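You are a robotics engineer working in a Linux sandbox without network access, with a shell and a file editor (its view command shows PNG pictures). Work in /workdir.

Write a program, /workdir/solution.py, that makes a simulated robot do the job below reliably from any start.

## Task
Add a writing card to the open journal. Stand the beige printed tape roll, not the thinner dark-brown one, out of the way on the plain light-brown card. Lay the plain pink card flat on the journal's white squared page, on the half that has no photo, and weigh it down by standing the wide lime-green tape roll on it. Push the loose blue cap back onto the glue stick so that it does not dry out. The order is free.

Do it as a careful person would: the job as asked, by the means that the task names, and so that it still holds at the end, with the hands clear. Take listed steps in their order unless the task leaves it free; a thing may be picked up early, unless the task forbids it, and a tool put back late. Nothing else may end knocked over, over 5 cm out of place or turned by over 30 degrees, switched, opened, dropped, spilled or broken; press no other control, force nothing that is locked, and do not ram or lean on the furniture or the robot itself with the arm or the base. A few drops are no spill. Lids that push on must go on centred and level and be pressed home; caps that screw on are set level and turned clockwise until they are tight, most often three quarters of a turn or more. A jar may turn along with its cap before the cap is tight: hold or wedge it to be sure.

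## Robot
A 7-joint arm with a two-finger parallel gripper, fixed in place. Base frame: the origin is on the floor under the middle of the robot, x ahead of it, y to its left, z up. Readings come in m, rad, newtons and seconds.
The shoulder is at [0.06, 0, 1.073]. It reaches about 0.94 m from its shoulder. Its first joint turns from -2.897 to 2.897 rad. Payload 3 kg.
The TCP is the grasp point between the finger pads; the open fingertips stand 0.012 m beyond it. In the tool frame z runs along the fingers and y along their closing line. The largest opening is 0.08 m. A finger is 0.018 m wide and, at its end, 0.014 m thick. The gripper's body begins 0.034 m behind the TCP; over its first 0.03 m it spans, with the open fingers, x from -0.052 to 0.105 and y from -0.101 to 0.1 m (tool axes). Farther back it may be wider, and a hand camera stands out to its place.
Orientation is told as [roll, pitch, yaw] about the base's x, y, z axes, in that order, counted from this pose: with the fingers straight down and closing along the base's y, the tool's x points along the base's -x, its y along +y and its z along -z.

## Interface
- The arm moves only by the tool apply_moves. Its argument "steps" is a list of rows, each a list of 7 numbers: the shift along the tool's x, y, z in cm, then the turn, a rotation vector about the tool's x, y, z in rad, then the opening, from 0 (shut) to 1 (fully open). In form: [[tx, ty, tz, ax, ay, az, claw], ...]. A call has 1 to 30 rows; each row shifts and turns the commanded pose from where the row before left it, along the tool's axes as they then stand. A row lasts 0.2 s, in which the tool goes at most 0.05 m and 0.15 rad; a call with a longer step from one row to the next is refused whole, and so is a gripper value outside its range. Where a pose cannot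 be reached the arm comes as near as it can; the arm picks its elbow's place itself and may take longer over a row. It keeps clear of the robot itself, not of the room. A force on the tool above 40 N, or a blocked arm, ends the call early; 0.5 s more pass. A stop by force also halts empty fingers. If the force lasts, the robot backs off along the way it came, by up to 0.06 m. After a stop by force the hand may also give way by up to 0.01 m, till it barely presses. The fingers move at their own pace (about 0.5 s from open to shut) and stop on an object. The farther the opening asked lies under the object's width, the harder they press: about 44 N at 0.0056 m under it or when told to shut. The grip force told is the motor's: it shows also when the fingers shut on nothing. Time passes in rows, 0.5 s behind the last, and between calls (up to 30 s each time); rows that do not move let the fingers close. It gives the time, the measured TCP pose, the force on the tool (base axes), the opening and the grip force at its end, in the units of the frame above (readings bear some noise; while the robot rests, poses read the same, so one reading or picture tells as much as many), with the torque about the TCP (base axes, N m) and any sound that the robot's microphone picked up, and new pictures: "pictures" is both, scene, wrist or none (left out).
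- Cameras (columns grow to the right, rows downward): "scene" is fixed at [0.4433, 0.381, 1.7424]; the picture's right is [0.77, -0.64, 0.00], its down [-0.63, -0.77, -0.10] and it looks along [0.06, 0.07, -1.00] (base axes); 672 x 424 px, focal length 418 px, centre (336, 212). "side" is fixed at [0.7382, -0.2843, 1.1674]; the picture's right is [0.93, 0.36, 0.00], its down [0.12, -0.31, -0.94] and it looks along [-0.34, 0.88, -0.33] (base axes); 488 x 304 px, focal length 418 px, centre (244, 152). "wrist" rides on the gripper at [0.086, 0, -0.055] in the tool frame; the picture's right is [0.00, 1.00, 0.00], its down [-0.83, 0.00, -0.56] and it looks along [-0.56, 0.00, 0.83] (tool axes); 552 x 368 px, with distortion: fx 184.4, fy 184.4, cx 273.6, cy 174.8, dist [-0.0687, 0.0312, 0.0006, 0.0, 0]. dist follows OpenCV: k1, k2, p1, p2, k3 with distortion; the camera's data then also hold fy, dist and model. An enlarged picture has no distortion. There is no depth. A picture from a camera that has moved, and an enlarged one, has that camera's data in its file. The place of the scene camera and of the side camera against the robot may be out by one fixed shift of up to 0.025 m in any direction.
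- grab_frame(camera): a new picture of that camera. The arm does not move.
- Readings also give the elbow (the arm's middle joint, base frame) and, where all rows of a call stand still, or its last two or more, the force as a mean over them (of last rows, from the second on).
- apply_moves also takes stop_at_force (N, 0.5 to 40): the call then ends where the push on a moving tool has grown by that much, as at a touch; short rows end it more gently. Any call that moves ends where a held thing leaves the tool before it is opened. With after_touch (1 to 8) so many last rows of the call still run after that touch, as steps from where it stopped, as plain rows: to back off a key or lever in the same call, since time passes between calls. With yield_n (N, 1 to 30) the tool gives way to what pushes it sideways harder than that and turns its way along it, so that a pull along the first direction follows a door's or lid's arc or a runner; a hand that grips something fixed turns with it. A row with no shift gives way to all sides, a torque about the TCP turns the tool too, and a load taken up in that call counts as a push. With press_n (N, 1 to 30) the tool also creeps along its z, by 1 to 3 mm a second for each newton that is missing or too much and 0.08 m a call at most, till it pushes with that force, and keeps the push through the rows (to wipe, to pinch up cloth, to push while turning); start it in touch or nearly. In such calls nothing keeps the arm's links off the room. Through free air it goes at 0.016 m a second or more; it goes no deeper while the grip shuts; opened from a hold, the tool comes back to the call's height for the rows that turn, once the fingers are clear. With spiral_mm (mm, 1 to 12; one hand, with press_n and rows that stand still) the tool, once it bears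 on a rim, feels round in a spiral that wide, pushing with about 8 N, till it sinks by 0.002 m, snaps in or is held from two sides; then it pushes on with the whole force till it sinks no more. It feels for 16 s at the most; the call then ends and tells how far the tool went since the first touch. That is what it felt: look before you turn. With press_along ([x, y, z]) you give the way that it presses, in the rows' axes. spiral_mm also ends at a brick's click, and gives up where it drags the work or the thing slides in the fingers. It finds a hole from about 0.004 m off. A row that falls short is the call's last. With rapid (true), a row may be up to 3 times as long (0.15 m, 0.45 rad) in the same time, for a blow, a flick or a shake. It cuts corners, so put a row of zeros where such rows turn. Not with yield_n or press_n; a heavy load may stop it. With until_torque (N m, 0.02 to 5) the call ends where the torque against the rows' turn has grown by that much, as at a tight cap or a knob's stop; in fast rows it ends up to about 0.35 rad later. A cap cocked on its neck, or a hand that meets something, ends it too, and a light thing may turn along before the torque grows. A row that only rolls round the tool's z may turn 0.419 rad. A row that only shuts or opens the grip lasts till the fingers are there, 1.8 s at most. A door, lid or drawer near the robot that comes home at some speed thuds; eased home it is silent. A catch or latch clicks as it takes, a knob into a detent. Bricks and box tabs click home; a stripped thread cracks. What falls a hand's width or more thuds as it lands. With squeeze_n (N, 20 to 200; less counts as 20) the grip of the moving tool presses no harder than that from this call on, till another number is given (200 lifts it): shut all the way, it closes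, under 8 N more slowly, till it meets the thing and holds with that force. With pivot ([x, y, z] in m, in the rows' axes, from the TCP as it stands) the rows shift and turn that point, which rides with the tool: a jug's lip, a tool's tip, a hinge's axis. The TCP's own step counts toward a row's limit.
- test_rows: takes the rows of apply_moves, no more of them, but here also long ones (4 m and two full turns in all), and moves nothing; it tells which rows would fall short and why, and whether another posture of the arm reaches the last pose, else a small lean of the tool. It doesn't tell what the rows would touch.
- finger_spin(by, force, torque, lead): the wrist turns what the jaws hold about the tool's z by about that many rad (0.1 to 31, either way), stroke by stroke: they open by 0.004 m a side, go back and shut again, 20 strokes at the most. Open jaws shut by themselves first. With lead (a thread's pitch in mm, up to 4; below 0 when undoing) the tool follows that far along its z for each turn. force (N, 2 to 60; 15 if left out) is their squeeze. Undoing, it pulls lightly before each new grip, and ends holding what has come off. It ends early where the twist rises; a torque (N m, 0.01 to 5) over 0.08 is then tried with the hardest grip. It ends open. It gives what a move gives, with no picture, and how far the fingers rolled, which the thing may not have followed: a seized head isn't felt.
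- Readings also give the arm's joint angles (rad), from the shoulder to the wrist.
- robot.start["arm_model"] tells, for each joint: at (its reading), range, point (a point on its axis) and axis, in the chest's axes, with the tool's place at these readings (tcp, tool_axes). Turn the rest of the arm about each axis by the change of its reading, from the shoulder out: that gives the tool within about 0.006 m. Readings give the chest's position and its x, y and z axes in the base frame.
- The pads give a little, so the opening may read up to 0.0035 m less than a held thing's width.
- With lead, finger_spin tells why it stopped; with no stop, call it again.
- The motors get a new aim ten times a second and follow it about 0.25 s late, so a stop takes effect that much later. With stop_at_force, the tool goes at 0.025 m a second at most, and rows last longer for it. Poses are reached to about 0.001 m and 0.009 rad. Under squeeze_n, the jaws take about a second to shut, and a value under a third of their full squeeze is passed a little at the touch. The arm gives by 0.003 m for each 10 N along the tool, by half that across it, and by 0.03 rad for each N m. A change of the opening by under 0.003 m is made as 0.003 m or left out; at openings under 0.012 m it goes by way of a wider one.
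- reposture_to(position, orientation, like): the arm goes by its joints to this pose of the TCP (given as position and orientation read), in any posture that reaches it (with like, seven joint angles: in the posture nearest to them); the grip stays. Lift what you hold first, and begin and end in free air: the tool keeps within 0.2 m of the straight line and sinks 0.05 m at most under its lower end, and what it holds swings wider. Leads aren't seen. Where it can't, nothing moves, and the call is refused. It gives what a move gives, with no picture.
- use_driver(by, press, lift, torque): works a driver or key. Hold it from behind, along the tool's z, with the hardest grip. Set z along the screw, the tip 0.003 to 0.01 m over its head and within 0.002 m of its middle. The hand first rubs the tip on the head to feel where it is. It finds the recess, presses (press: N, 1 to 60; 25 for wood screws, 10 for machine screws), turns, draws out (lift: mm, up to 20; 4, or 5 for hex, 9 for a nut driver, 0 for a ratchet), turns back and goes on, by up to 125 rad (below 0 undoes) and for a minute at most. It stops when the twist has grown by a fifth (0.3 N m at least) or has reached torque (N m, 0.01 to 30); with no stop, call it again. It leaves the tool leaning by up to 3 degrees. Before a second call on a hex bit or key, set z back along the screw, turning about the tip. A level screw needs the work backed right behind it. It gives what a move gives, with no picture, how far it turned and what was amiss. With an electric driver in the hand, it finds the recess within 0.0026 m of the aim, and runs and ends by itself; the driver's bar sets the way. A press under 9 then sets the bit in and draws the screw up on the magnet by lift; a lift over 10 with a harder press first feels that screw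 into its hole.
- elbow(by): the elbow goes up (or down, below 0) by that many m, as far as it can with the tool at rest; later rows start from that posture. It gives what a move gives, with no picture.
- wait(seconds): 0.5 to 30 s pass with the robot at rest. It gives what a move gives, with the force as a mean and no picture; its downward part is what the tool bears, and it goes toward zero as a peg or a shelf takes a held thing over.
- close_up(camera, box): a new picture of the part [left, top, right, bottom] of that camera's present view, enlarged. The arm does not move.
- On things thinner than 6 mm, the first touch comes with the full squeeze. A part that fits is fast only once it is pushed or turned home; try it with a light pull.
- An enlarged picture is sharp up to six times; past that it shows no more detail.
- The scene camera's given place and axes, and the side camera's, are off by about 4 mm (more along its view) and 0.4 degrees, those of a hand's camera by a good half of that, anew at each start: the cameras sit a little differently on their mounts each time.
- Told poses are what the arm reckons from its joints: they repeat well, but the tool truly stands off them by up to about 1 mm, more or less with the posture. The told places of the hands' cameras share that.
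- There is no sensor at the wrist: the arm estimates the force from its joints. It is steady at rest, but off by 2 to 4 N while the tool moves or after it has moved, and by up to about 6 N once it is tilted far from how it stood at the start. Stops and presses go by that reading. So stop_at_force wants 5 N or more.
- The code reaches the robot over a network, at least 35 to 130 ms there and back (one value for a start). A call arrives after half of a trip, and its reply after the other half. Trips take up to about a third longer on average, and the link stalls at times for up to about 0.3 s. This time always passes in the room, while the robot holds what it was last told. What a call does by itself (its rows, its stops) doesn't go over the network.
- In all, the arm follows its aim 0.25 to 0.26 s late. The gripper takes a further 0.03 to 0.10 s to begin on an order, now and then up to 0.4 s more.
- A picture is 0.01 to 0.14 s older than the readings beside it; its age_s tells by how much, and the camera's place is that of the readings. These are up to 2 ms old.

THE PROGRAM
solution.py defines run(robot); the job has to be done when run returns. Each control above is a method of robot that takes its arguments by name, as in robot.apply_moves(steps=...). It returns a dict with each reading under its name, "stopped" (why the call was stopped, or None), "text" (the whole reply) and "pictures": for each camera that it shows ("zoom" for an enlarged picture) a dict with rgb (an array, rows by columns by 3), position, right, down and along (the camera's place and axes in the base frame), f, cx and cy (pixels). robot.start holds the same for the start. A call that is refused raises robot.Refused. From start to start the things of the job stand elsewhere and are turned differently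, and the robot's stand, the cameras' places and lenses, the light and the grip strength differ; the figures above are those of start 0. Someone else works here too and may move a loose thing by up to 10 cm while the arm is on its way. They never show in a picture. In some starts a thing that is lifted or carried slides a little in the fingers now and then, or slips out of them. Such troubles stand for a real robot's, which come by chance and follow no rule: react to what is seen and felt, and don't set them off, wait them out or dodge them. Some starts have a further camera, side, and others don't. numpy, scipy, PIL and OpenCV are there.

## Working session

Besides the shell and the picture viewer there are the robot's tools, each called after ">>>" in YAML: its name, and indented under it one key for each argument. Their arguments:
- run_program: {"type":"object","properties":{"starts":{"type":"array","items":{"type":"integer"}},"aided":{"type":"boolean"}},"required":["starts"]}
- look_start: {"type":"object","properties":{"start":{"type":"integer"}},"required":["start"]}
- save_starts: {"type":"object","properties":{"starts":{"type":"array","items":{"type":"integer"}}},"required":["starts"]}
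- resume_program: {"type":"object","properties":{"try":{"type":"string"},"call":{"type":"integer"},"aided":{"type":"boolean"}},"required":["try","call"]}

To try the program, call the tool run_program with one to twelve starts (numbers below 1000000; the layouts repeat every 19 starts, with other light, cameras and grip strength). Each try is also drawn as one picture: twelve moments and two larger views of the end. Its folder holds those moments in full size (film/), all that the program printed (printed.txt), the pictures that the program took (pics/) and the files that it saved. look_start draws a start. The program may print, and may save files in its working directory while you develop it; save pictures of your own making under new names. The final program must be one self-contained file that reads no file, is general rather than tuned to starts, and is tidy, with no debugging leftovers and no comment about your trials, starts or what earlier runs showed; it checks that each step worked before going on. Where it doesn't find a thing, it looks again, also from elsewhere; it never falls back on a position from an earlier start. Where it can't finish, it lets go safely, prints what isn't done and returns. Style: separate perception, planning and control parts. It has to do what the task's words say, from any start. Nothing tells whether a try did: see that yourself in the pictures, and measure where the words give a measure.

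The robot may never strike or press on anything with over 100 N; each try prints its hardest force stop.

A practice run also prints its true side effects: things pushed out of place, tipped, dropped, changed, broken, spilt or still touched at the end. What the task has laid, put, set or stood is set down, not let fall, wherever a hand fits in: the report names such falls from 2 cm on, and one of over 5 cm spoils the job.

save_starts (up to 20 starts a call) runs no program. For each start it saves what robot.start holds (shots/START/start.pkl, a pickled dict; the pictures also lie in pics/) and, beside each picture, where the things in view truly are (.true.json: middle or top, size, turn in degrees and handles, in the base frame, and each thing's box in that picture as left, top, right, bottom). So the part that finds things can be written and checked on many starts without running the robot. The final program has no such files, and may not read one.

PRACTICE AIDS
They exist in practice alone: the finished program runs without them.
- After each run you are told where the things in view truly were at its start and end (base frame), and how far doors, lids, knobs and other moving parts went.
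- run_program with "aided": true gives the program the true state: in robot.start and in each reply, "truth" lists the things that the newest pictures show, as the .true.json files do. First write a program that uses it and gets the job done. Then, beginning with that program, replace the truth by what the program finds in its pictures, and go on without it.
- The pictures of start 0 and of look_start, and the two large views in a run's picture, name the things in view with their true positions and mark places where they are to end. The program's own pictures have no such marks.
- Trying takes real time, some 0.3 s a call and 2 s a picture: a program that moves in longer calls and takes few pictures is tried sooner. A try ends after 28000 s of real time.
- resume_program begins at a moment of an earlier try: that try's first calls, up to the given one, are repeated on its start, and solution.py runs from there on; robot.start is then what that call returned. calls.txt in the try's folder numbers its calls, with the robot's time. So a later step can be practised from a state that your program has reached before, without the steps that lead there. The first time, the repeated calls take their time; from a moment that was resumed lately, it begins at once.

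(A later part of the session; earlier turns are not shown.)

```bash
cd /workdir; cat src/50_job.py
```

```text
# ---------------------------------------------------------------- the job

Goal = namedtuple("Goal", "words is_done do needs")
Hold = namedtuple("Hold", "height opening squeeze")     # the TCP over the thing's foot; the opening to take it with
HOLDS = {"beige roll": Hold(0.019, 0.08, 30), "lime roll": Hold(0.025, 0.08, 30),
         "cap": Hold(0.02, 0.055, 40), "glue stick": Hold(0.055, 0.055, 25),
         "capped stick": Hold(0.066, 0.055, 25)}
CARRY_HEIGHT = 0.03                     # of a carried thing over the desk, where nothing is in its way
ATTEMPTS = 5


class Job:
    def __init__(self, robot):
        self.arm = Arm(robot)
        self.eye = Observer(self.arm)
        self.model = self.arm.model
        self.put_back = None            # sets down what is in the hand
        self.grip_error = 0.0           # by how much it is held higher than planned
        self.lime_home = None           # where it stood before it was lifted
        self.stick_home = None          # where it stood before it had to make room
        self.cap_handled = False        # since then it may have fallen on its head
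        self.bad_grips = {name: [] for name in HOLDS}
        self.bad_grabs = []

    def run(self):
        beige = Goal("stand the beige tape roll on the light-brown card",
                     lambda: self.stands_on_card("beige roll", "brown card"),
                     lambda: self.stand_on_card("beige roll", "brown card"), None)
        card = Goal("lay the pink card on the free half of the page", self.card_is_laid, self.lay_card, None)
        lime = Goal("stand the lime tape roll on the pink card",
                    lambda: self.stands_on_card("lime roll", "pink card"),
                    lambda: self.stand_on_card("lime roll", "pink card"), card)
        cap = Goal("push the cap onto the glue stick", self.stick_is_capped, self.cap_stick, None)
        stick = Goal("put the glue stick back in its place", self.stick_is_home,
                     lambda: self.shift_stick(self.stick_home), None)
        undone = goals = [beige, card, lime, cap, stick]
        self.prepare()
        for _ in range(3):
            failed = []
            for goal in undone:
                if goal.needs in failed or not self.attempt(lambda: self.achieve(goal)):
                    failed.append(goal)
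            undone = [goal for goal in goals if not self.attempt(goal.is_done, 2)]
            if not undone:
                break
        self.attempt(self.stand_clear, 2)
        for goal in undone:
            print("Not done:", goal.words)
        if not undone:
            print("All done.")

    def attempt(self, action, attempts=ATTEMPTS):
        """What the action returns; after a setback the hand is freed and the action is tried again."""
        for _ in range(attempts):
            try:
                return action()
            except SETBACKS as setback:
                print("Setback:", setback)
                self.recover()
        return None

    @staticmethod
    def achieve(goal):
        if not goal.is_done():
            goal.do()
            if not goal.is_done():
                raise Setback(f"the try to {goal.words} did not work out")
        return True

    def recover(self):
        """Set down what the hand holds, in its place or else right below, and lift the hand clear."""
        for step in (self.put_back, self.lower_load):
            if step and self.arm.holding:
                self.try_once(step)
        self.try_once(lambda: self.arm.open(max(self.arm.opening, min(self.arm.width + 0.01, MAX_OPENING), 0.04)))
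        self.try_once(self.stand_clear)
        self.try_once(self.straighten)

    @staticmethod
    def try_once(action):
        try:
            action()
        except SETBACKS as setback:
            print("Setback:", setback)

    def lower_load(self):
        self.arm.ease(Pose(at_height(self.arm.pose.position, self.eye.desk + FINGERTIP), self.arm.pose.axes))

    def stand_clear(self):
        pose = self.arm.pose
        rise = self.eye.desk + HEADROOM + 0.03 + depth_below(pose.axes, hand_boxes(MAX_OPENING)) - pose.position[2]
        if rise > 0:
            self.arm.shift(rise * UP, step=0.02)

    def straighten(self):
        """If the arm has wound itself up, lift the hand well clear and bring the arm into a plain posture."""
        joints, pose = self.arm.reading["joint angles"], self.arm.pose
        if abs(joints[2]) + abs(joints[4]) > 1.0:
            self.try_once(lambda: self.arm.go(Pose(at_height(pose.position, self.eye.desk + 0.25), pose.axes)))
            plain = self.model.from_polar([0.55, self.model.azimuth(pose.position), self.eye.desk + 0.28, 0, 0, 0])
            self.arm.reposture(plain, self.model.plain_posture(plain))

    def obstacles(self, *without):
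        return obstacle_points(self.eye.places, without)

    def mind_stick(self, *places):
        """The glue stick is easily knocked over: before low work near it, see that it still stands where it did."""
        stick = self.eye.places.get(self.stick_name())
        if stick and any(gap(stick.position, place.position) < 0.3 for place in places):
            self.try_once(lambda: self.eye.locate(self.stick_name()))

    def stick_name(self):
        return "capped stick" if "capped stick" in self.eye.places else "glue stick"

    # -- getting ready

    def prepare(self):
        self.attempt(lambda: self.eye.calibrate_camera("pink card"))
        for name in ("brown card", "page", "beige roll", "lime roll", "cap", "glue stick"):
            self.attempt(lambda: self.eye.locate(name), 1)
        self.attempt(self.feel_desk)

    def feel_desk(self):
        card = self.eye.locate("pink card")
        descent = plan_descent(self.model, card.position + FINGERTIP * UP, 0.0, 0.03, self.obstacles("pink card"))
        if descent is None:
            raise Setback("the hand has no room to touch the desk")
        self.arm.opening = 0.03
        self.eye.hover(raised(descent[1], 0.05))
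        self.touch(descent[1], 0.012)
        self.eye.correct_height(self.arm.pose.position[2] - FINGERTIP)
        self.stand_clear()

    def touch(self, pose, doubt):
        """Bring the fingertips lightly down on a surface, whose height is known within a doubt."""
        self.arm.approach(raised(pose, doubt))
        if not self.arm.ease(raised(pose, -doubt)):
            raise Setback("the fingers met no ground")

    # -- standing things

    def plan_move(self, name, target, *around_target):
        """Poses to take a cylinder and to stand it on a point."""
        hold, source = HOLDS[name], self.eye.places[name].position
        flat = ("page", "pink card", "brown card")
        return plan_transfer(self.model, source + hold.height * UP, target + hold.height * UP, hold.opening,
                             self.obstacles(name, *flat), self.obstacles(name, *flat, *around_target),
                             self.bad_grips[name])

    def take(self, name, pose):
        """Grip a cylinder, looking at it from above and again from between the fingers."""
        hold, cylinder, known = HOLDS[name], CYLINDERS[name], self.eye.places[name]
        self.arm.opening = hold.opening
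        self.eye.hover(raised(pose, cylinder.height + 0.015))
        try:
            for _ in range(2):
                seen = self.eye.glance(name)
                if seen is None or seen.lying != known.lying or gap(seen.position, pose.position) > 0.006:
                    raise Setback(f"the {name} has moved")
                pose = Pose(at_height(seen.position, pose.position[2]), pose.axes)
                self.arm.approach(pose)
            self.arm.shut(hold.squeeze)
            if abs(self.arm.width - 2 * cylinder.radius) > 0.004:
                self.arm.open(hold.opening)
                raise Setback(f"the fingers missed the {name}")
        except Setback:
            self.bad_grips[name].append(pose.axes)
            raise
        self.grip_error = self.arm.pose.position[2] - pose.position[2]
        self.put_back = lambda: self.set_down(name, pose)

    def carry(self, name, pose):
        """Bring the held cylinder over a pose, as low as is free."""
        hold, cylinder = HOLDS[name], CYLINDERS[name]
        reach = cylinder.radius + 0.01
        boxes = hand_boxes(2 * cylinder.radius) + [((-reach, -reach, -0.01), (reach, reach, hold.height))]
        lowest = max(self.eye.desk + CARRY_HEIGHT + hold.height, pose.position[2] + 0.02)
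        poses = plan_carry(self.model, self.arm.pose, pose, boxes, self.obstacles(name), lowest)
        self.arm.go(poses[0], step=0.015)
        self.arm.go(*poses[1:])
        if self.arm.width < 2 * cylinder.radius - 0.008:
            self.arm.holding = False
            raise Setback(f"the {name} slipped out of the fingers")

    def set_down(self, name, pose):
        if gap(self.arm.pose.position, pose.position) > 0.015:
            self.carry(name, pose)
        self.arm.go(Pose(at_height(pose.position, self.arm.pose.position[2]), pose.axes))
        if self.arm.pose.position[2] < pose.position[2] + 0.018 or not self.arm.feel(raised(pose, 0.018)):
            self.arm.ease(raised(pose, self.grip_error - 0.0005))
        self.arm.open(HOLDS[name].opening)
        self.eye.places[name] = Sighting(pose.position - HOLDS[name].height * UP, 0.0, 0.0)
        self.arm.shift(0.04 * UP, step=0.015)

    def stand_on_card(self, name, card_name):
        card = self.eye.locate(card_name)
        self.mind_stick(card, self.eye.places[name])
        roll = self.eye.locate(name)
        if name == "lime roll" and self.lime_home is None:
            self.lime_home = roll.position
        take, put = self.plan_move(name, card.position)
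        self.take(name, take)
        self.carry(name, put)
        seen = self.eye.glance(card_name, held=CYLINDERS[name])
        if seen is None or gap(seen.position, card.position) > 0.012:
            raise Setback(f"the {card_name} has moved")
        self.set_down(name, Pose(seen.position + HOLDS[name].height * UP, put.axes))

    def stands_on_card(self, name, card_name):
        roll = self.eye.locate(name)
        card = self.eye.places.get(card_name)
        if card is None or gap(card.position, roll.position) > 0.03:
            return False
        card = self.eye.glance(card_name) or self.eye.locate(card_name)
        offset = np.abs((roll.position - card.position) @ turn(card.yaw * UP))[:2]
        return bool(np.all(offset + CYLINDERS[name].radius < [CARD_LENGTH / 2, CARD_WIDTH / 2]))

    # -- the pink card

    def card_is_laid(self):
        card = self.eye.locate("pink card")
        page = self.eye.places.get("page")
        if page and gap(card.position, page.position) < 0.05:
            page = self.eye.glance("page") or page
        return page is not None and lies_at(card, card_place(page), 0.01)

    def lay_card(self):
        page = self.eye.locate("page")
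        beige, lime = (self.eye.places.get(name) for name in ("beige roll", "lime roll"))
        if beige and gap(beige.position, page.position) < 0.09:
            raise Setback("the beige roll is still on the page")
        if self.lime_home is not None and lime and gap(lime.position, page.position) < 0.09:
            self.eye.locate("lime roll")
            take, put = self.plan_move("lime roll", self.lime_home)
            self.take("lime roll", take)
            self.set_down("lime roll", put)
        if gap(self.eye.places["pink card"].position, page.position) > 0.05:
            self.put_card_down(*self.pinch_card(self.bring_card_to_edge()))
        goal = card_place(self.eye.places["page"])
        self.slide_card([goal], lambda card: lies_at(card, goal, 0.008) or gap(card.position, goal.position) > 0.06,
                        "page")

    def slide_card(self, goals, outcome, *under):
        """Slide the card towards one of the goals, stroke by stroke, till outcome(card) has something to return."""
        edge = self.eye.edge
        card = self.eye.locate("pink card")
        for _ in range(15):
            result = outcome(card)
            if result:
                return result
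            obstacles = self.obstacles("pink card", *under)
            clutter = (lambda points: np.zeros(1)) if under else self.eye.clutter_map()
            strokes = plan_slide(self.model, card, goals, edge, obstacles, clutter) \
                or plan_slide(self.model, card, roomy_goals(card, edge, obstacles), edge, obstacles, clutter)
            if strokes is None:
                raise Setback("there is no free way to slide the pink card")
            self.stroke_card(strokes[0], 0.002 if under else 0.003)
            card = self.eye.glance("pink card") or self.eye.locate("pink card")
        raise Setback("the pink card does not follow the fingers")

    def stroke_card(self, stroke, depth):
        first, last = stroke_poses(stroke)
        self.arm.opening = stroke.grip.opening
        self.eye.hover(raised(first, 0.035))
        seen = self.eye.glance("pink card")
        if seen and gap(seen.position, stroke.start) < 0.005:
            self.touch(first, 0.006)
            self.arm.rub(last, depth)
            done = np.clip(gap(self.arm.pose.position, first.position) / gap(last.position, first.position), 0, 1)
            place = stroke.start + done * (stroke.end - stroke.start)
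            self.eye.places["pink card"] = Sighting(place[:3], place[3], 0.0)
        self.stand_clear()

    def bring_card_to_edge(self):
        """Slide the card till one end overhangs the desk where the hand can get at it."""
        card = self.eye.places["pink card"]
        nearest = min(edge_goals(self.model, self.eye.edge, self.bad_grabs), default=card,
                      key=lambda goal: gap(goal.position, card.position))
        self.mind_stick(card, nearest)
        self.eye.measure_edge(nearest.position)
        edge = self.eye.edge
        return self.slide_card(edge_goals(self.model, edge, self.bad_grabs),
                               lambda card: overhangs(card, edge) and plan_grab(self.model, edge, card.position, self.bad_grabs))

    def pinch_card(self, grab):
        """Take the overhanging card by its faces and lift it; returns the hand's side and the card's free length."""
        arm, edge = self.arm, self.eye.edge
        card = self.eye.places["pink card"]
        yaw = bearing(edge.inward) + wrap(card.yaw - bearing(edge.inward), math.pi)
        forward, axes = heading(yaw), pitched(yaw, 0, grab.side)
        length = ((card.position - edge.point) @ edge.inward + 0.009 + FINGERTIP) + CARD_LENGTH / 2
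        pinch = Pose(card.position + (CARD_LENGTH / 2 - length) * forward + 0.0005 * UP, axes)
        before = Pose(pinch.position - 0.05 * forward, axes)
        arm.opening = 0.04
        self.eye.hover(Pose(before.position + 0.22 * UP, leaning(self.model.azimuth(before.position))))
        try:
            arm.reposture(raised(before, 0.22), grab.joints)
            arm.go(raised(before, 0.07))
            seen = self.eye.glance("pink card")
            if seen and gap(seen.position, card.position) < 0.005:
                arm.go(before, step=0.02)
                arm.approach(pinch)
                arm.shut(40)
        except Setback:
            self.bad_grabs.append(card.position)
            arm.go(Pose(at_height(before.position, arm.pose.position[2]), arm.pose.axes), step=0.01)
            raise
        if not arm.holding:
            raise Setback("the pink card has moved")
        self.put_back = lambda: self.put_card_down(grab.side, length)
        arm.go(raised(pinch, 0.02), step=0.007)
        arm.go(Pose(pinch.position + 0.045 * UP + 0.02 * forward, pitched(yaw, 0.25, grab.side)),
               Pose(pinch.position + 0.095 * UP + 0.03 * forward, pitched(yaw, LAY_PITCH, grab.side)), step=0.015)
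        if self.eye.glance("pink card", card.position):
            arm.holding = False
            raise Setback("the fingers missed the pink card")
        return grab.side, length

    def put_card_down(self, side, length):
        arm, page = self.arm, self.eye.places["page"]
        boxes = hand_boxes(0) + [((-CARD_WIDTH / 2, 0, 0), (CARD_WIDTH / 2, 0, length))]
        for _ in range(3):
            place = card_place(page)
            poses = plan_lay(place, side, length)
            route = plan_carry(self.model, arm.pose, poses[0], boxes, self.obstacles("pink card"),
                               poses[0].position[2] + CARRY_HEIGHT)
            arm.go(route[0], step=0.015)
            arm.go(*route[1:])
            page = self.eye.glance("page", radius=0.11) or page
            if lies_at(card_place(page), place, 0.008):
                break
        if not arm.feel(raised(poses[0], 0.008)):
            arm.ease(poses[0])
        arm.open(MAX_OPENING, 6)
        arm.go(*poses[1:], step=0.003, turn_step=0.04)
        self.eye.places["pink card"] = place
        arm.shift(0.04 * UP, step=0.015)

    # -- the glue stick

    def stick_is_capped(self):
        stick = self.eye.places.get("capped stick")
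        return bool(stick and self.eye.inspect("capped stick", stick.position))

    def cap_stick(self):
        arm, eye = self.arm, self.eye
        stick = eye.locate("glue stick")
        eye.places.pop("capped stick", None)
        try:
            if eye.locate("cap").lying or self.cap_handled:
                self.right_cap()
            take, put = self.plan_move("cap", stick.position + STICK_SHOULDER * UP, "glue stick")
        except NoRoom:
            if gap(eye.places["cap"].position, stick.position) < 0.15:
                self.move_stick_aside()
            raise
        self.take("cap", take)
        self.cap_handled = True
        self.carry("cap", raised(put, 0.015))
        for offset in (0.0, 0.0015, -0.0015, 0.003, -0.003):
            home = self.centre_cap(raised(put, 0.028), offset)
            arm.feel(raised(home, -0.003), step=0.0015)
            if arm.pose.position[2] < home.position[2] + 0.007:
                break
            arm.shift(0.015 * UP, step=0.005)
        else:
            raise Setback("the cap catches on the stick's tip")
        arm.press_home()
        arm.open(HOLDS["cap"].opening)
        eye.places["capped stick"] = eye.places.pop("glue stick")
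        del eye.places["cap"]
        arm.shift(0.04 * UP, step=0.01)

    def move_stick_aside(self):
        """Make room for the hand at the cap."""
        stick = self.eye.locate("glue stick")
        if self.stick_home is None:
            self.stick_home = stick.position
        self.shift_stick(spot_aside(self.model, stick, self.eye.places["cap"], self.eye.edge,
                                    self.obstacles("glue stick"), self.eye.clutter_map()))

    def shift_stick(self, spot):
        """Move the stick straight to a spot; it is barely lifted, so that it cannot fall far."""
        name = self.stick_name()
        take, put = self.plan_move(name, spot)
        put = Pose(put.position, take.axes)
        self.take(name, take)
        self.put_back = None
        self.arm.go(raised(self.arm.pose, 0.003), raised(put, 0.003), step=0.006)
        self.set_down(name, put)

    def stick_is_home(self):
        return self.stick_home is None or gap(self.eye.locate(self.stick_name()).position, self.stick_home) < 0.02

    def right_cap(self):
        """If the cap, which the hand is looking at, has fallen over, stand it on its open end again."""
        for _ in range(6):
            clutter, mouth = self.eye.clutter_map(), self.eye.cap_mouth()
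            if mouth[2] < -0.5:
                return
            take, put = plan_righting(self.model, self.eye.places["cap"], mouth, HOLDS["cap"], self.eye.edge,
                                      self.obstacles("cap", "pink card", "brown card"), clutter)
            self.cap_handled = True
            self.take("cap", take)
            self.carry("cap", put)
            self.set_down("cap", put)
            self.straighten()
            self.eye.locate("cap")
        raise Setback("the cap does not come to stand")

    def centre_cap(self, pose, offset):
        """Bring the held cap over the stick, but for an offset along the camera's view; returns its pose at home."""
        arm, eye = self.arm, self.eye
        arm.go(pose, step=0.01)
        level = turn(bearing(pose.axes[:, 1]) * UP - math.pi / 2 * UP)
        for _ in range(6):
            cap, share = fit_held_cap(eye.wrist_view(arm.pose.position - 0.008 * UP, 0.03),
                                      Pose(arm.pose.position - (HOLDS["cap"].height + self.grip_error) * UP, level))
            stick = eye.glance("glue stick", held=Cylinder(0.008, 0.02))
            if stick is None or share < 0.3:
                raise Setback("the cap and the glue stick are not to be seen together")
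            miss = stick.position + STICK_SHOULDER * UP + offset * level[:, 0] - cap
            if math.hypot(*miss[:2]) < 0.0012:
                return Pose(arm.pose.position + miss, pose.axes)
            arm.go(Pose(arm.pose.position + miss * [1, 1, 0], pose.axes), step=0.005)
        raise Setback("the cap does not come to rest over the glue stick")


def run(robot):
    Job(robot).run()
```

```bash
cd /workdir; cat src/00_head.py src/20_plan.py
```

```text
"""Add a writing card to the open journal and cap the glue stick.

Parts: geometry, perception (pictures -> places of things), planning (places ->
poses and routes), control (poses -> robot calls) and the job itself.
Lengths are in metres and angles in radians, in the robot's base frame.
"""
import math
from collections import namedtuple

import cv2
import numpy as np
from scipy.optimize import least_squares
from scipy.spatial.transform import Rotation

Cylinder = namedtuple("Cylinder", "radius height")

DESK_HEIGHT = 0.75                      # nominal; the hand measures it by touch
CARD_LENGTH, CARD_WIDTH = 0.102, 0.076
PAGE_HEIGHT = 0.004                     # of the squared page over the desk
PHOTO_LENGTH, PHOTO_WIDTH = 0.100, 0.074
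PHOTO_OFFSET, PHOTO_TURN = 0.103, -0.028    # the photo against the middle of the free half
BORE_RADIUS = 0.015                     # of the tape rolls
CAP_RIMS = (0.0125, 0.0119)             # the radii of the cap's chamfered rims, below and above
STICK_SHOULDER = 0.065                  # the cap's rim rests here when it is home
STICK_BANDS = (0.013, 0.060)            # the dark label lies between these heights
CYLINDERS = {"beige roll": Cylinder(0.023, 0.025), "lime roll": Cylinder(0.0275, 0.032),
             "cap": Cylinder(0.0131, 0.028), "glue stick": Cylinder(0.0131, 0.081),
             "capped stick": Cylinder(0.0131, 0.093)}
JOURNAL = np.array([(-0.06, -0.165), (0.165, 0.055)])   # its corners, from the middle of the free half

FINGERTIP = 0.0125                      # beyond the TCP
MAX_OPENING = 0.08
UP = np.array([0.0, 0.0, 1.0])


class Setback(Exception):
    """A step did not go as planned; it may be tried again."""


class NoRoom(Setback):
    """The hand cannot get at a thing."""


SETBACKS = (Setback, LookupError, ValueError)       # also a thing that was never seen, or a fit that fails


# ---------------------------------------------------------------- geometry

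Pose = namedtuple("Pose", "position axes")
FINGERS_DOWN = np.diag([-1.0, 1.0, -1.0])


def turn(vector):
    return Rotation.from_rotvec(np.asarray(vector, float)).as_matrix()


def turn_between(axes_from, axes_to):
    """The rotation vector, in the first axes, that leads to the second."""
    return Rotation.from_matrix(axes_from.T @ axes_to).as_rotvec()


def heading(angle):
    return np.array([math.cos(angle), math.sin(angle), 0.0])


def bearing(vector):
    return math.atan2(vector[1], vector[0])


def wrap(angle, period=2 * math.pi):
    return (angle + period / 2) % period - period / 2


def gap(a, b):
    """Level distance between two points."""
    return math.hypot(a[0] - b[0], a[1] - b[1])


def at_height(point, z):
    return np.array([point[0], point[1], z])


def ramp(value, zero, one):
    return np.clip((value - zero) / (one - zero), 0.0, 1.0)


def grid(xs, ys, zs=(0.0,)):
    return np.stack(np.meshgrid(xs, ys, zs, indexing="ij"), -1).reshape(-1, 3)


def arcs(radii, heights, first=-180, last=165, count=24):
    """Points on level circles round the z axis, between two angles given in degrees."""
    r, z, a = grid(radii, heights, np.radians(np.linspace(first, last, count))).T
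    return np.stack([r * np.cos(a), r * np.sin(a), z], -1)


def rim(length, width, count=7):
    """Points round a level rectangle and their outward normals."""
    s = np.linspace(-0.42, 0.42, count)
    ends, sides = grid([-length / 2, length / 2], s * width), grid(s * length, [-width / 2, width / 2])
    return np.vstack([ends, sides]), np.vstack([np.sign(ends) * [1, 0, 0], np.sign(sides) * [0, 1, 0]])


def ball(centre, radius):
    return centre + radius * np.vstack([np.eye(3), -np.eye(3)])


def placed(points, position, yaw):
    """Local points, turned about z and shifted; position and yaw may be arrays of many places."""
    cos, sin = np.cos(yaw)[..., None], np.sin(yaw)[..., None]
    x, y, z = points.T
    turned = np.stack([cos * x - sin * y, sin * x + cos * y, z + 0 * cos], -1)
    return turned + np.asarray(position)[..., None, :]


# ---------------------------------------------------------------- planning

Grip = namedtuple("Grip", "turn tilt opening turn_rate")    # fingertips on a card; turn_rate in rad per m slid
Stroke = namedtuple("Stroke", "start end grip")             # the card's places, as x, y, z, yaw
Grab = namedtuple("Grab", "side joints")                    # side 1: the tool's y points up; -1: down

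TWISTS = np.arange(-1.75, 3.2, 0.25)    # of the hand against the arm's plane: what the last joint allows
CARD_GRIPS = [Grip(quarters * math.pi / 2, tilt, *((0.06, 12.0) if quarters % 2 else (0.04, 6.0)))
              for quarters in range(4) for tilt in (-0.33, -0.17, 0.17, 0.33)]
STROKE_LENGTH = 0.07                    # at most
STROKE_LAG = 0.0035                     # the fingertips slip this far before the card follows them
CARD_OVERHANG = 0.035
TIP_TILTS = (0.38, -0.76)               # as far as the hand can lean over the desk, camera down and camera up
LAY_PITCH = math.radians(43)
LAY_SHORT = 0.005                       # the card's far edge lands short, and creeps on as the near one comes down
LET_DOWN = ((50, 0.011, 0.014), (56, 0.006, 0.008), (61, 0.002, 0.005),     # the lower fingertip's pitch in degrees,
            (64, -0.002, 0.004), (64, -0.014, 0.004))                       # reach under the card, and height


def first_of(options):
    """The first of these options that is something, or None."""
    return next(filter(None, options), None)


def leaning(yaw, tilt=0.0):
    """Tool axes with the fingers down, tipped towards the yaw's direction; they close level."""
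    return turn(yaw * UP) @ turn([0, -tilt, 0]) @ FINGERS_DOWN


def pitched(yaw, pitch, side):
    """Tool axes that point along a yaw and down by a pitch, with one finger above the other."""
    return leaning(yaw, math.pi / 2 - pitch) @ turn([0, 0, side * math.pi / 2])


def raised(pose, height):
    return Pose(pose.position + height * UP, pose.axes)


class ArmModel:
    """The arm's kinematics, from the joint axes that the robot reports."""

    def __init__(self, start):
        model, chest = start["arm_model"], np.asarray(start["chest position"], float)
        self.joints, self.limits = np.array(model["at"]), np.array(model["range"])
        self.points, self.directions = model["point"] + chest, np.array(model["axis"])
        self.tool = Pose(model["tcp"] + chest, Rotation.from_matrix(np.transpose(model["tool_axes"])).as_matrix())
        self.shoulder = self.points[1]

    def forward(self, joints):
        """The tool's pose, and each joint's point and direction."""
        spin, shift, points, directions = np.eye(3), np.zeros(3), [], []
        for step, point, direction in zip(turn(self.directions * (joints - self.joints)[:, None]),
                                          self.points, self.directions):
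            points.append(spin @ point + shift)
            directions.append(spin @ direction)
            spin, shift = spin @ step, shift + spin @ (point - step @ point)
        return Pose(spin @ self.tool.position + shift, spin @ self.tool.axes), np.array(points), np.array(directions)

    def solve(self, pose, seed):
        """Joint angles near a seed that reach the pose, well within their ranges and with a bent elbow; or None."""
        low, high = self.limits.T + [[0.12], [-0.12]]
        low[3] = 1.0
        joints = np.clip(seed, low, high)
        for _ in range(25):
            tool, points, directions = self.forward(joints)
            error = np.r_[pose.position - tool.position, 0.3 * tool.axes @ turn_between(tool.axes, pose.axes)]
            if np.linalg.norm(error) < 5e-4:
                return joints
            jacobian = np.vstack([np.cross(directions, tool.position - points).T, 0.3 * directions.T])
            step = jacobian.T @ np.linalg.solve(jacobian @ jacobian.T + 1e-4 * np.eye(6), error)
            joints = np.clip(joints + step * min(1, 0.4 / np.abs(step).max()), low, high)
        return None

    def azimuth(self, point):
        return bearing(point - self.shoulder)

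    def to_polar(self, pose):
        """Radius, azimuth and height about the shoulder's axis; the hand's twist and swing against the arm's plane."""
        azimuth = self.azimuth(pose.position)
        axes = turn(-azimuth * UP) @ pose.axes
        swing = np.cross(-UP, axes[:, 2])
        swing *= math.acos(np.clip(-axes[2, 2], -1, 1)) / max(np.linalg.norm(swing), 1e-9)
        twist = wrap(bearing(-(turn(-swing) @ axes)[:, 0]) - TWISTS.mean()) + TWISTS.mean()
        return np.array([gap(pose.position, self.shoulder), azimuth, pose.position[2], twist, *swing[:2]])

    def from_polar(self, polar):
        radius, azimuth, height, twist, *swing = polar
        return Pose(at_height(self.shoulder + radius * heading(azimuth), height),
                    turn(azimuth * UP) @ turn([*swing, 0]) @ leaning(twist))

    def plain_posture(self, pose):
        """Joint angles that reach the pose with the elbow up and the wrist as straight as may be; or None."""
        _, azimuth, _, twist, *_ = self.to_polar(pose)
        return self.solve(pose, [azimuth, 0.5, 0, 1.6, 0, 1.0, -twist])

    def reaches(self, pose):
        return self.plain_posture(pose) is not None

    def arc(self, start, end):
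        """Poses from one to another that swing round the robot and twist the hand the way it can go."""
        first, last = self.to_polar(start), self.to_polar(end)
        change = last - first
        distance = np.linalg.norm(change[:3] * [1, max(first[0], last[0]), 1])
        angle = abs(change[1]) + abs(change[3]) + np.linalg.norm(change[4:])
        count = math.ceil(max(distance / 0.035, angle / 0.125, 1))
        return [self.from_polar(first + change * (i + 1) / count) for i in range(count)]

    def viewpoint(self, target, distance, twist=0.0):
        """A pose whose fingers point at the target from above, leaning as little as the reach allows."""
        for tilt in (0.0, 0.15, 0.3, 0.45, 0.6):
            axes = leaning(self.azimuth(target), tilt) @ turn([0, 0, -twist])
            pose = Pose(target + distance * (UP - math.tan(tilt) * heading(self.azimuth(target))), axes)
            if self.reaches(pose):
                return pose
        return None


def hand_boxes(opening):
    """The hand's body, camera, fingers and wrist as boxes (low corner, high corner) in the tool's axes."""
    inner = opening / 2
    return [((-0.052, -0.101, -0.25), (0.052, 0.101, -0.034)), ((0, -0.04, -0.12), (0.105, 0.04, -0.034)),
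            ((-0.011, -inner - 0.016, -0.01), (0.011, inner + 0.016, FINGERTIP)),
            ((-0.013, -inner - 0.032, -0.034), (0.013, inner + 0.032, -0.01)),
            ((-0.14, -0.14, -0.3), (0.14, 0.14, -0.145))]


def clearance(poses, boxes, points):
    """The least distance from boxes, which ride along these poses, to any of the points."""
    positions, axes = (np.array(column) for column in zip(*poses))
    local = (points - positions[:, None]) @ axes
    return min(np.linalg.norm(local - np.clip(local, low, high), axis=-1).min(initial=1.0) for low, high in boxes)


def depth_below(axes, boxes):
    """How far the boxes hang below the TCP."""
    return max(-np.minimum(np.multiply(low, axes[2]), np.multiply(high, axes[2])).sum() for low, high in boxes)


def obstacle_points(places, without=()):
    """Points on the outsides of the known things."""
    points = [np.empty((0, 3))]
    for name, sighting in places.items():
        if name in without:
            continue
        if name in CYLINDERS:
            radius, height = CYLINDERS[name]
            local = arcs([radius], np.linspace(0, height, round(height / 0.02) + 1), count=12, last=150)
        elif name == "page":
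            local = rim(*np.ptp(JOURNAL, axis=0), 12)[0] + [*JOURNAL.mean(0), 0]
        else:
            local = np.vstack([rim(CARD_LENGTH, CARD_WIDTH)[0],
                               grid([-CARD_LENGTH / 2, CARD_LENGTH / 2], [-CARD_WIDTH / 2, CARD_WIDTH / 2])])
        points.append(placed(local, sighting.position, sighting.yaw))
    return np.vstack(points)


def plan_descent(model, point, tilt, opening, obstacles, shunned=()):
    """The cost and pose of the best way to bring the TCP down on a point with this tilt, or None."""
    options = []
    for twist in TWISTS:
        pose = Pose(point, leaning(model.azimuth(point) + twist, tilt))
        room = min(clearance([raised(pose, h) for h in (0, 0.02, 0.04)], hand_boxes(opening), obstacles),
                   point[2] - depth_below(pose.axes, hand_boxes(opening)[:2]) - DESK_HEIGHT - 0.005)
        dislike = sum(math.exp(-(np.linalg.norm(turn_between(pose.axes, axes)) / 0.7) ** 2) for axes in shunned)
        if room > 0.004:
            options.append((abs(tilt) + 0.1 * abs(twist) + 25 * max(0, 0.03 - room) + dislike, pose))
    options.sort(key=lambda option: option[0])
    return next((option for option in options if model.reaches(option[1])), None)


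def plan_transfer(model, source, target, opening, source_obstacles, target_obstacles, shunned=()):
    """Poses to take and to set down a standing thing; both lean alike, so that it stays upright."""
    best = (math.inf, None, None)
    for tilt in sorted(np.arange(-5, 6) / 10, key=abs):
        if 2 * abs(tilt) >= best[0]:
            break
        put = plan_descent(model, target, tilt, opening, target_obstacles)
        take = put and plan_descent(model, source, tilt, opening, source_obstacles, shunned)
        if take and take[0] + put[0] < best[0]:
            best = (take[0] + put[0], take[1], put[1])
    if best[1] is None:
        raise NoRoom("the hand has no room, or no reach, to take it and set it down")
    return best[1:]


def plan_righting(model, cap, mouth, hold, edge, obstacles, clutter):
    """Poses to take a fallen cap, whose open end points along mouth, and to set it down nearer to standing.

    To tip it, the hand has to lean far. Where it cannot, the cap is first laid at a roomier
    spot, with its open end away from the robot."""
    body = grid(np.linspace(-0.05, 0.1, 11), np.linspace(-0.1, 0.1, 11), [-0.034, -0.07, -0.1])

    def free(pose, margin):
        points = pose.position + body @ pose.axes.T
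        low = points[points[:, 2] < cap.position[2] + 0.04]
        return clearance([pose], hand_boxes(hold.opening), obstacles) > margin and model.reaches(pose) \
            and not (len(low) and clutter(low[None] * [1, 1, 0] + cap.position[2] * UP).mean() > 0.1)

    def tipping(point, yaw, margin):
        take = Pose(point, leaning(yaw, TIP_TILTS[0]))
        puts = [Pose(at_height(point, standing), leaning(model.azimuth(point) + twist, TIP_TILTS[1]))
                for twist in (2.5, 2, 3, 1.5, -1.5, 0)]
        return free(take, margin) and first_of((take, put) for put in puts if free(put, margin))

    def shifting(spot):
        pairs = [(Pose(grip, leaning(yaw + flip, tilt)), Pose(spot, leaning(model.azimuth(spot) + flip, tilt)))
                 for tilt in (0.0, 0.15, -0.15, 0.3, -0.3) for yaw in yaws for flip in (0, math.pi)]
        return (spot - edge.point) @ edge.inward > 0.08 and gap(spot, model.shoulder) < 0.72 \
            and tipping(spot, model.azimuth(spot), 0.035) \
            and first_of(pair for pair in pairs if all(free(pose, 0.005) for pose in pair))

    grip, standing = cap.position + (hold.height - 0.003 * cap.lying) * UP, cap.position[2] + hold.height
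    yaws = [bearing(mouth)] if cap.lying else model.azimuth(grip) + np.array([0, 0.75, -0.75, 1.5])
    spots = grip + arcs([0.0, 0.07, 0.14, 0.21], [0], last=150, count=12)[11:]
    poses = first_of(tipping(grip, yaw, 0.015) for yaw in yaws) or first_of(map(shifting, spots))
    if poses is None:
        raise NoRoom("the hand has no room, or no reach, to stand the fallen cap up")
    return poses


def spot_aside(model, stick, cap, edge, obstacles, clutter):
    """A spot for the stick, as far as may be from the cap, to which it can go straight over the bare desk."""
    spots = stick.position + arcs([0.045, 0.12], [0])
    paths = np.linspace(stick.position, spots, 7, axis=1)[:, 2:]
    room = np.linalg.norm((paths[:, :, None] - obstacles)[..., :2], axis=-1).min((1, 2))
    free = (room > 0.02) & ((spots - edge.point) @ edge.inward > 0.04) \
        & [0.35 < gap(spot, model.shoulder) < 0.8 for spot in spots]
    if not free.any():
        raise Setback("there is no free spot for the glue stick")
    return spots[(np.linalg.norm(spots - cap.position, axis=1) * free * (1.1 - clutter(paths).mean(1))).argmax()]


def plan_carry(model, start, end, boxes, obstacles, lowest):
    """The lowest arc, with the TCP at least at a given height, on which the boxes clear the obstacles."""
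    for height in lowest + np.arange(0, 0.2, 0.02):
        first, last = (Pose(at_height(pose.position, height), pose.axes) for pose in (start, end))
        poses = [first, *model.arc(first, last)]
        if clearance(poses, boxes, obstacles) > 0.018:
            break
    return poses


def overhangs(card, edge):
    """Whether one end of the card stands out squarely over the desk's edge, far enough to be pinched."""
    return abs(CARD_LENGTH / 2 - (card.position - edge.point) @ edge.inward - CARD_OVERHANG) < 0.005 \
        and abs(wrap(card.yaw - bearing(edge.inward), math.pi)) < 0.12


def card_place(page):
    """Where the card belongs on the free half of a page: just clear of the photo."""
    return page._replace(position=page.position - 0.001 * heading(page.yaw) + PAGE_HEIGHT * UP)


def lies_at(card, place, slack):
    return gap(card.position, place.position) < slack and abs(wrap(card.yaw - place.yaw, math.pi)) < 15 * slack


def plan_grab(model, edge, near, shunned):
    """How the hand, held level, can pinch a card that overhangs the edge near this point; or None."""
    point = near - ((near - edge.point) @ edge.inward) * edge.inward
    along = (point - model.shoulder) @ np.cross(edge.inward, UP)
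    if not 0.33 <= abs(along) <= 0.62 or any(gap(point, other) < 0.04 for other in shunned):
        return None
    side, yaw = int(np.sign(along)), bearing(edge.inward)
    axes = pitched(yaw, 0, side)
    joints = [model.azimuth(point) - 0.4 * side, 0.9, 0, 2.2, 1.6 * side, 1.7, -1.5 if side > 0 else -1.64]
    for back, height in ((0.02, 0), (0.07, 0), (0.07, 0.22)):
        joints = model.solve(Pose(point - back * edge.inward + height * UP, axes), joints)
        if joints is None:
            return None
    return Grab(side, joints)


def edge_goals(model, edge, shunned):
    """Places for the card over the edge, well within the stretches where the hand can pinch it."""
    points = [edge.point + along * np.cross(edge.inward, UP) for along in np.arange(-0.9, 0.9, 0.02)]
    good = [plan_grab(model, edge, point, shunned) for point in points]
    return [Sighting(points[i] + (CARD_LENGTH / 2 - CARD_OVERHANG) * edge.inward, bearing(edge.inward), 1)
            for i in range(1, len(points) - 1) if all(good[i - 1:i + 2])]


def roomy_goals(card, edge, obstacles):
    """Places a little way from the card, at which the hand can twist freely."""
    tall = obstacles[obstacles[:, 2] > card.position[2] + 0.04]
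    return [card._replace(position=point) for point in card.position + arcs([0.06, 0.12], [0], count=12, last=150)
            if (point - edge.point) @ edge.inward > 0.05 and all(gap(point, other) > 0.14 for other in tall)]


def card_routes(card, goals):
    """Ways of one or two straight legs from a card to one of the goals, as arrays of places (x, y, z, yaw)."""
    start = np.r_[card.position, card.yaw]
    for goal in goals:
        change = wrap(goal.yaw - card.yaw, math.pi)
        end = np.r_[goal.position, card.yaw + change]
        yield np.array([start, end])
        for corner in (*(card.position + arcs([0.035, 0.07, 0.14], [0], last=135, count=8)),
                       *(goal.position + arcs([0.07], [0], last=135, count=8))):
            first, second = gap(card.position, corner), gap(corner, goal.position)
            for share in (first / (first + second), 0.0, 1.0):
                yield np.array([start, np.r_[corner, card.yaw + share * change], end])


def route_length(route):
    return np.linalg.norm(np.diff(route[:, :2], axis=0), axis=1).sum()


def subdivide(route, step):
    legs = [np.linspace(a, b, max(math.ceil(gap(a, b) / step - 1e-6), 1) + 1)[1:] for a, b in zip(route, route[1:])]
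    return np.vstack([route[0], *legs])


def turn_rate(start, end):
    return max(abs(end[3] - start[3]) - 0.05, 0) / max(gap(start, end) - 2 * STROKE_LAG, 1e-3)


def fingers_on(place, grip):
    return Pose(place[:3] + FINGERTIP * UP, leaning(place[3] + grip.turn, grip.tilt))


def stroke_poses(stroke):
    """The hand's first and last pose; they allow for the card's lagging behind the fingertips."""
    change = stroke.end - stroke.start
    lead = np.r_[STROKE_LAG * heading(bearing(change)), 0]
    return fingers_on(stroke.start - lead, stroke.grip), \
        fingers_on(stroke.end + [0, 0, 0, np.clip(change[3] / 3, -0.05, 0.05)], stroke.grip)


def plan_stroke(model, start, end, obstacles):
    """The cost and the best way to slide the card straight between two places, under two fingertips."""
    places, options = np.linspace(start, end, 4), []
    azimuths = np.array([model.azimuth(place[:3]) for place in places])
    for grip in CARD_GRIPS:
        twists = np.unwrap(wrap(places[:, 3] + grip.turn - azimuths - TWISTS.mean())) + TWISTS.mean()
        if turn_rate(start, end) <= grip.turn_rate and TWISTS[0] < twists.min() and twists.max() < TWISTS[-1]:
            room = clearance([fingers_on(place, grip) for place in places], hand_boxes(grip.opening)[:2], obstacles)
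            if room > 0.006:
                cost = 5 * max(0, 0.03 - room) + 0.002 * np.abs(twists).max() + 0.1 / grip.turn_rate \
                    + 0.01 * grip.tilt + max(0, abs(grip.tilt) - 0.2)
                options.append((cost, Stroke(start, end, grip)))
    return next(((cost, stroke) for cost, stroke in sorted(options, key=lambda option: option[0])
                 if all(model.reaches(fingers_on(place, stroke.grip)) for place in (start, end))), (math.inf, None))


def plan_slide(model, card, goals, edge, obstacles, clutter):
    """The best strokes that slide the card to one of the goals; or None.

    The card keeps off the obstacles, and as far as it can off what clutter(points) rates as not bare."""
    outline = rim(CARD_LENGTH, CARD_WIDTH)[0]
    card_box = [((-CARD_LENGTH / 2, -CARD_WIDTH / 2, -0.01), (CARD_LENGTH / 2, CARD_WIDTH / 2, 0.01))]
    wanted = min(0.012, clearance([Pose(card.position, turn(card.yaw * UP))], card_box, obstacles) - 0.001)
    best = (math.inf, None)
    for route in sorted(card_routes(card, goals), key=route_length):
        if route_length(route) >= best[0]:
            break
        inside, rate = (route[:, :3] - edge.point) @ edge.inward, max(map(turn_rate, route, route[1:]))
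        if rate > max(grip.turn_rate for grip in CARD_GRIPS) or np.any(inside[1:-1] < 0.035):
            continue
        places = subdivide(route, 0.015)
        room = clearance([Pose(*frame) for frame in zip(places[:, :3], turn(places[:, 3:] * UP))], card_box, obstacles)
        cost = route_length(route) * (1 + 6 * clutter(placed(outline, places[:, :3], places[:, 3])).mean()) \
            + 0.003 * rate + 30 * max(0, wanted - room)
        strokes, places = [], subdivide(route, STROKE_LENGTH)
        for start, end in zip(places, places[1:]):
            if cost < best[0]:
                effort, stroke = plan_stroke(model, start, end, obstacles)
                cost += effort
                strokes.append(stroke)
        if cost < best[0]:
            best = (cost, strokes)
    return best[1]


def plan_lay(place, side, length):
    """Poses that lay down a card which stands out of the fingers by a length.

    At the first, its far edge is on the ground; there the fingers open wide. Along the others, the
    lower finger lets the near edge down and draws out from under it."""
    middle, yaw, forward = place.position, place.yaw, heading(place.yaw)
    axes = pitched(yaw, LAY_PITCH, side)
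    poses = [Pose(middle + (CARD_LENGTH / 2 - LAY_SHORT) * forward + 0.001 * UP - length * axes[:, 2], axes)]
    for degrees, ahead, height in LET_DOWN:
        axes = pitched(yaw, math.radians(degrees), side)
        tip = middle + (ahead - CARD_LENGTH / 2) * forward + height * UP
        poses.append(Pose(tip - FINGERTIP * axes[:, 2] + side * MAX_OPENING / 2 * axes[:, 1], axes))
    return poses
```

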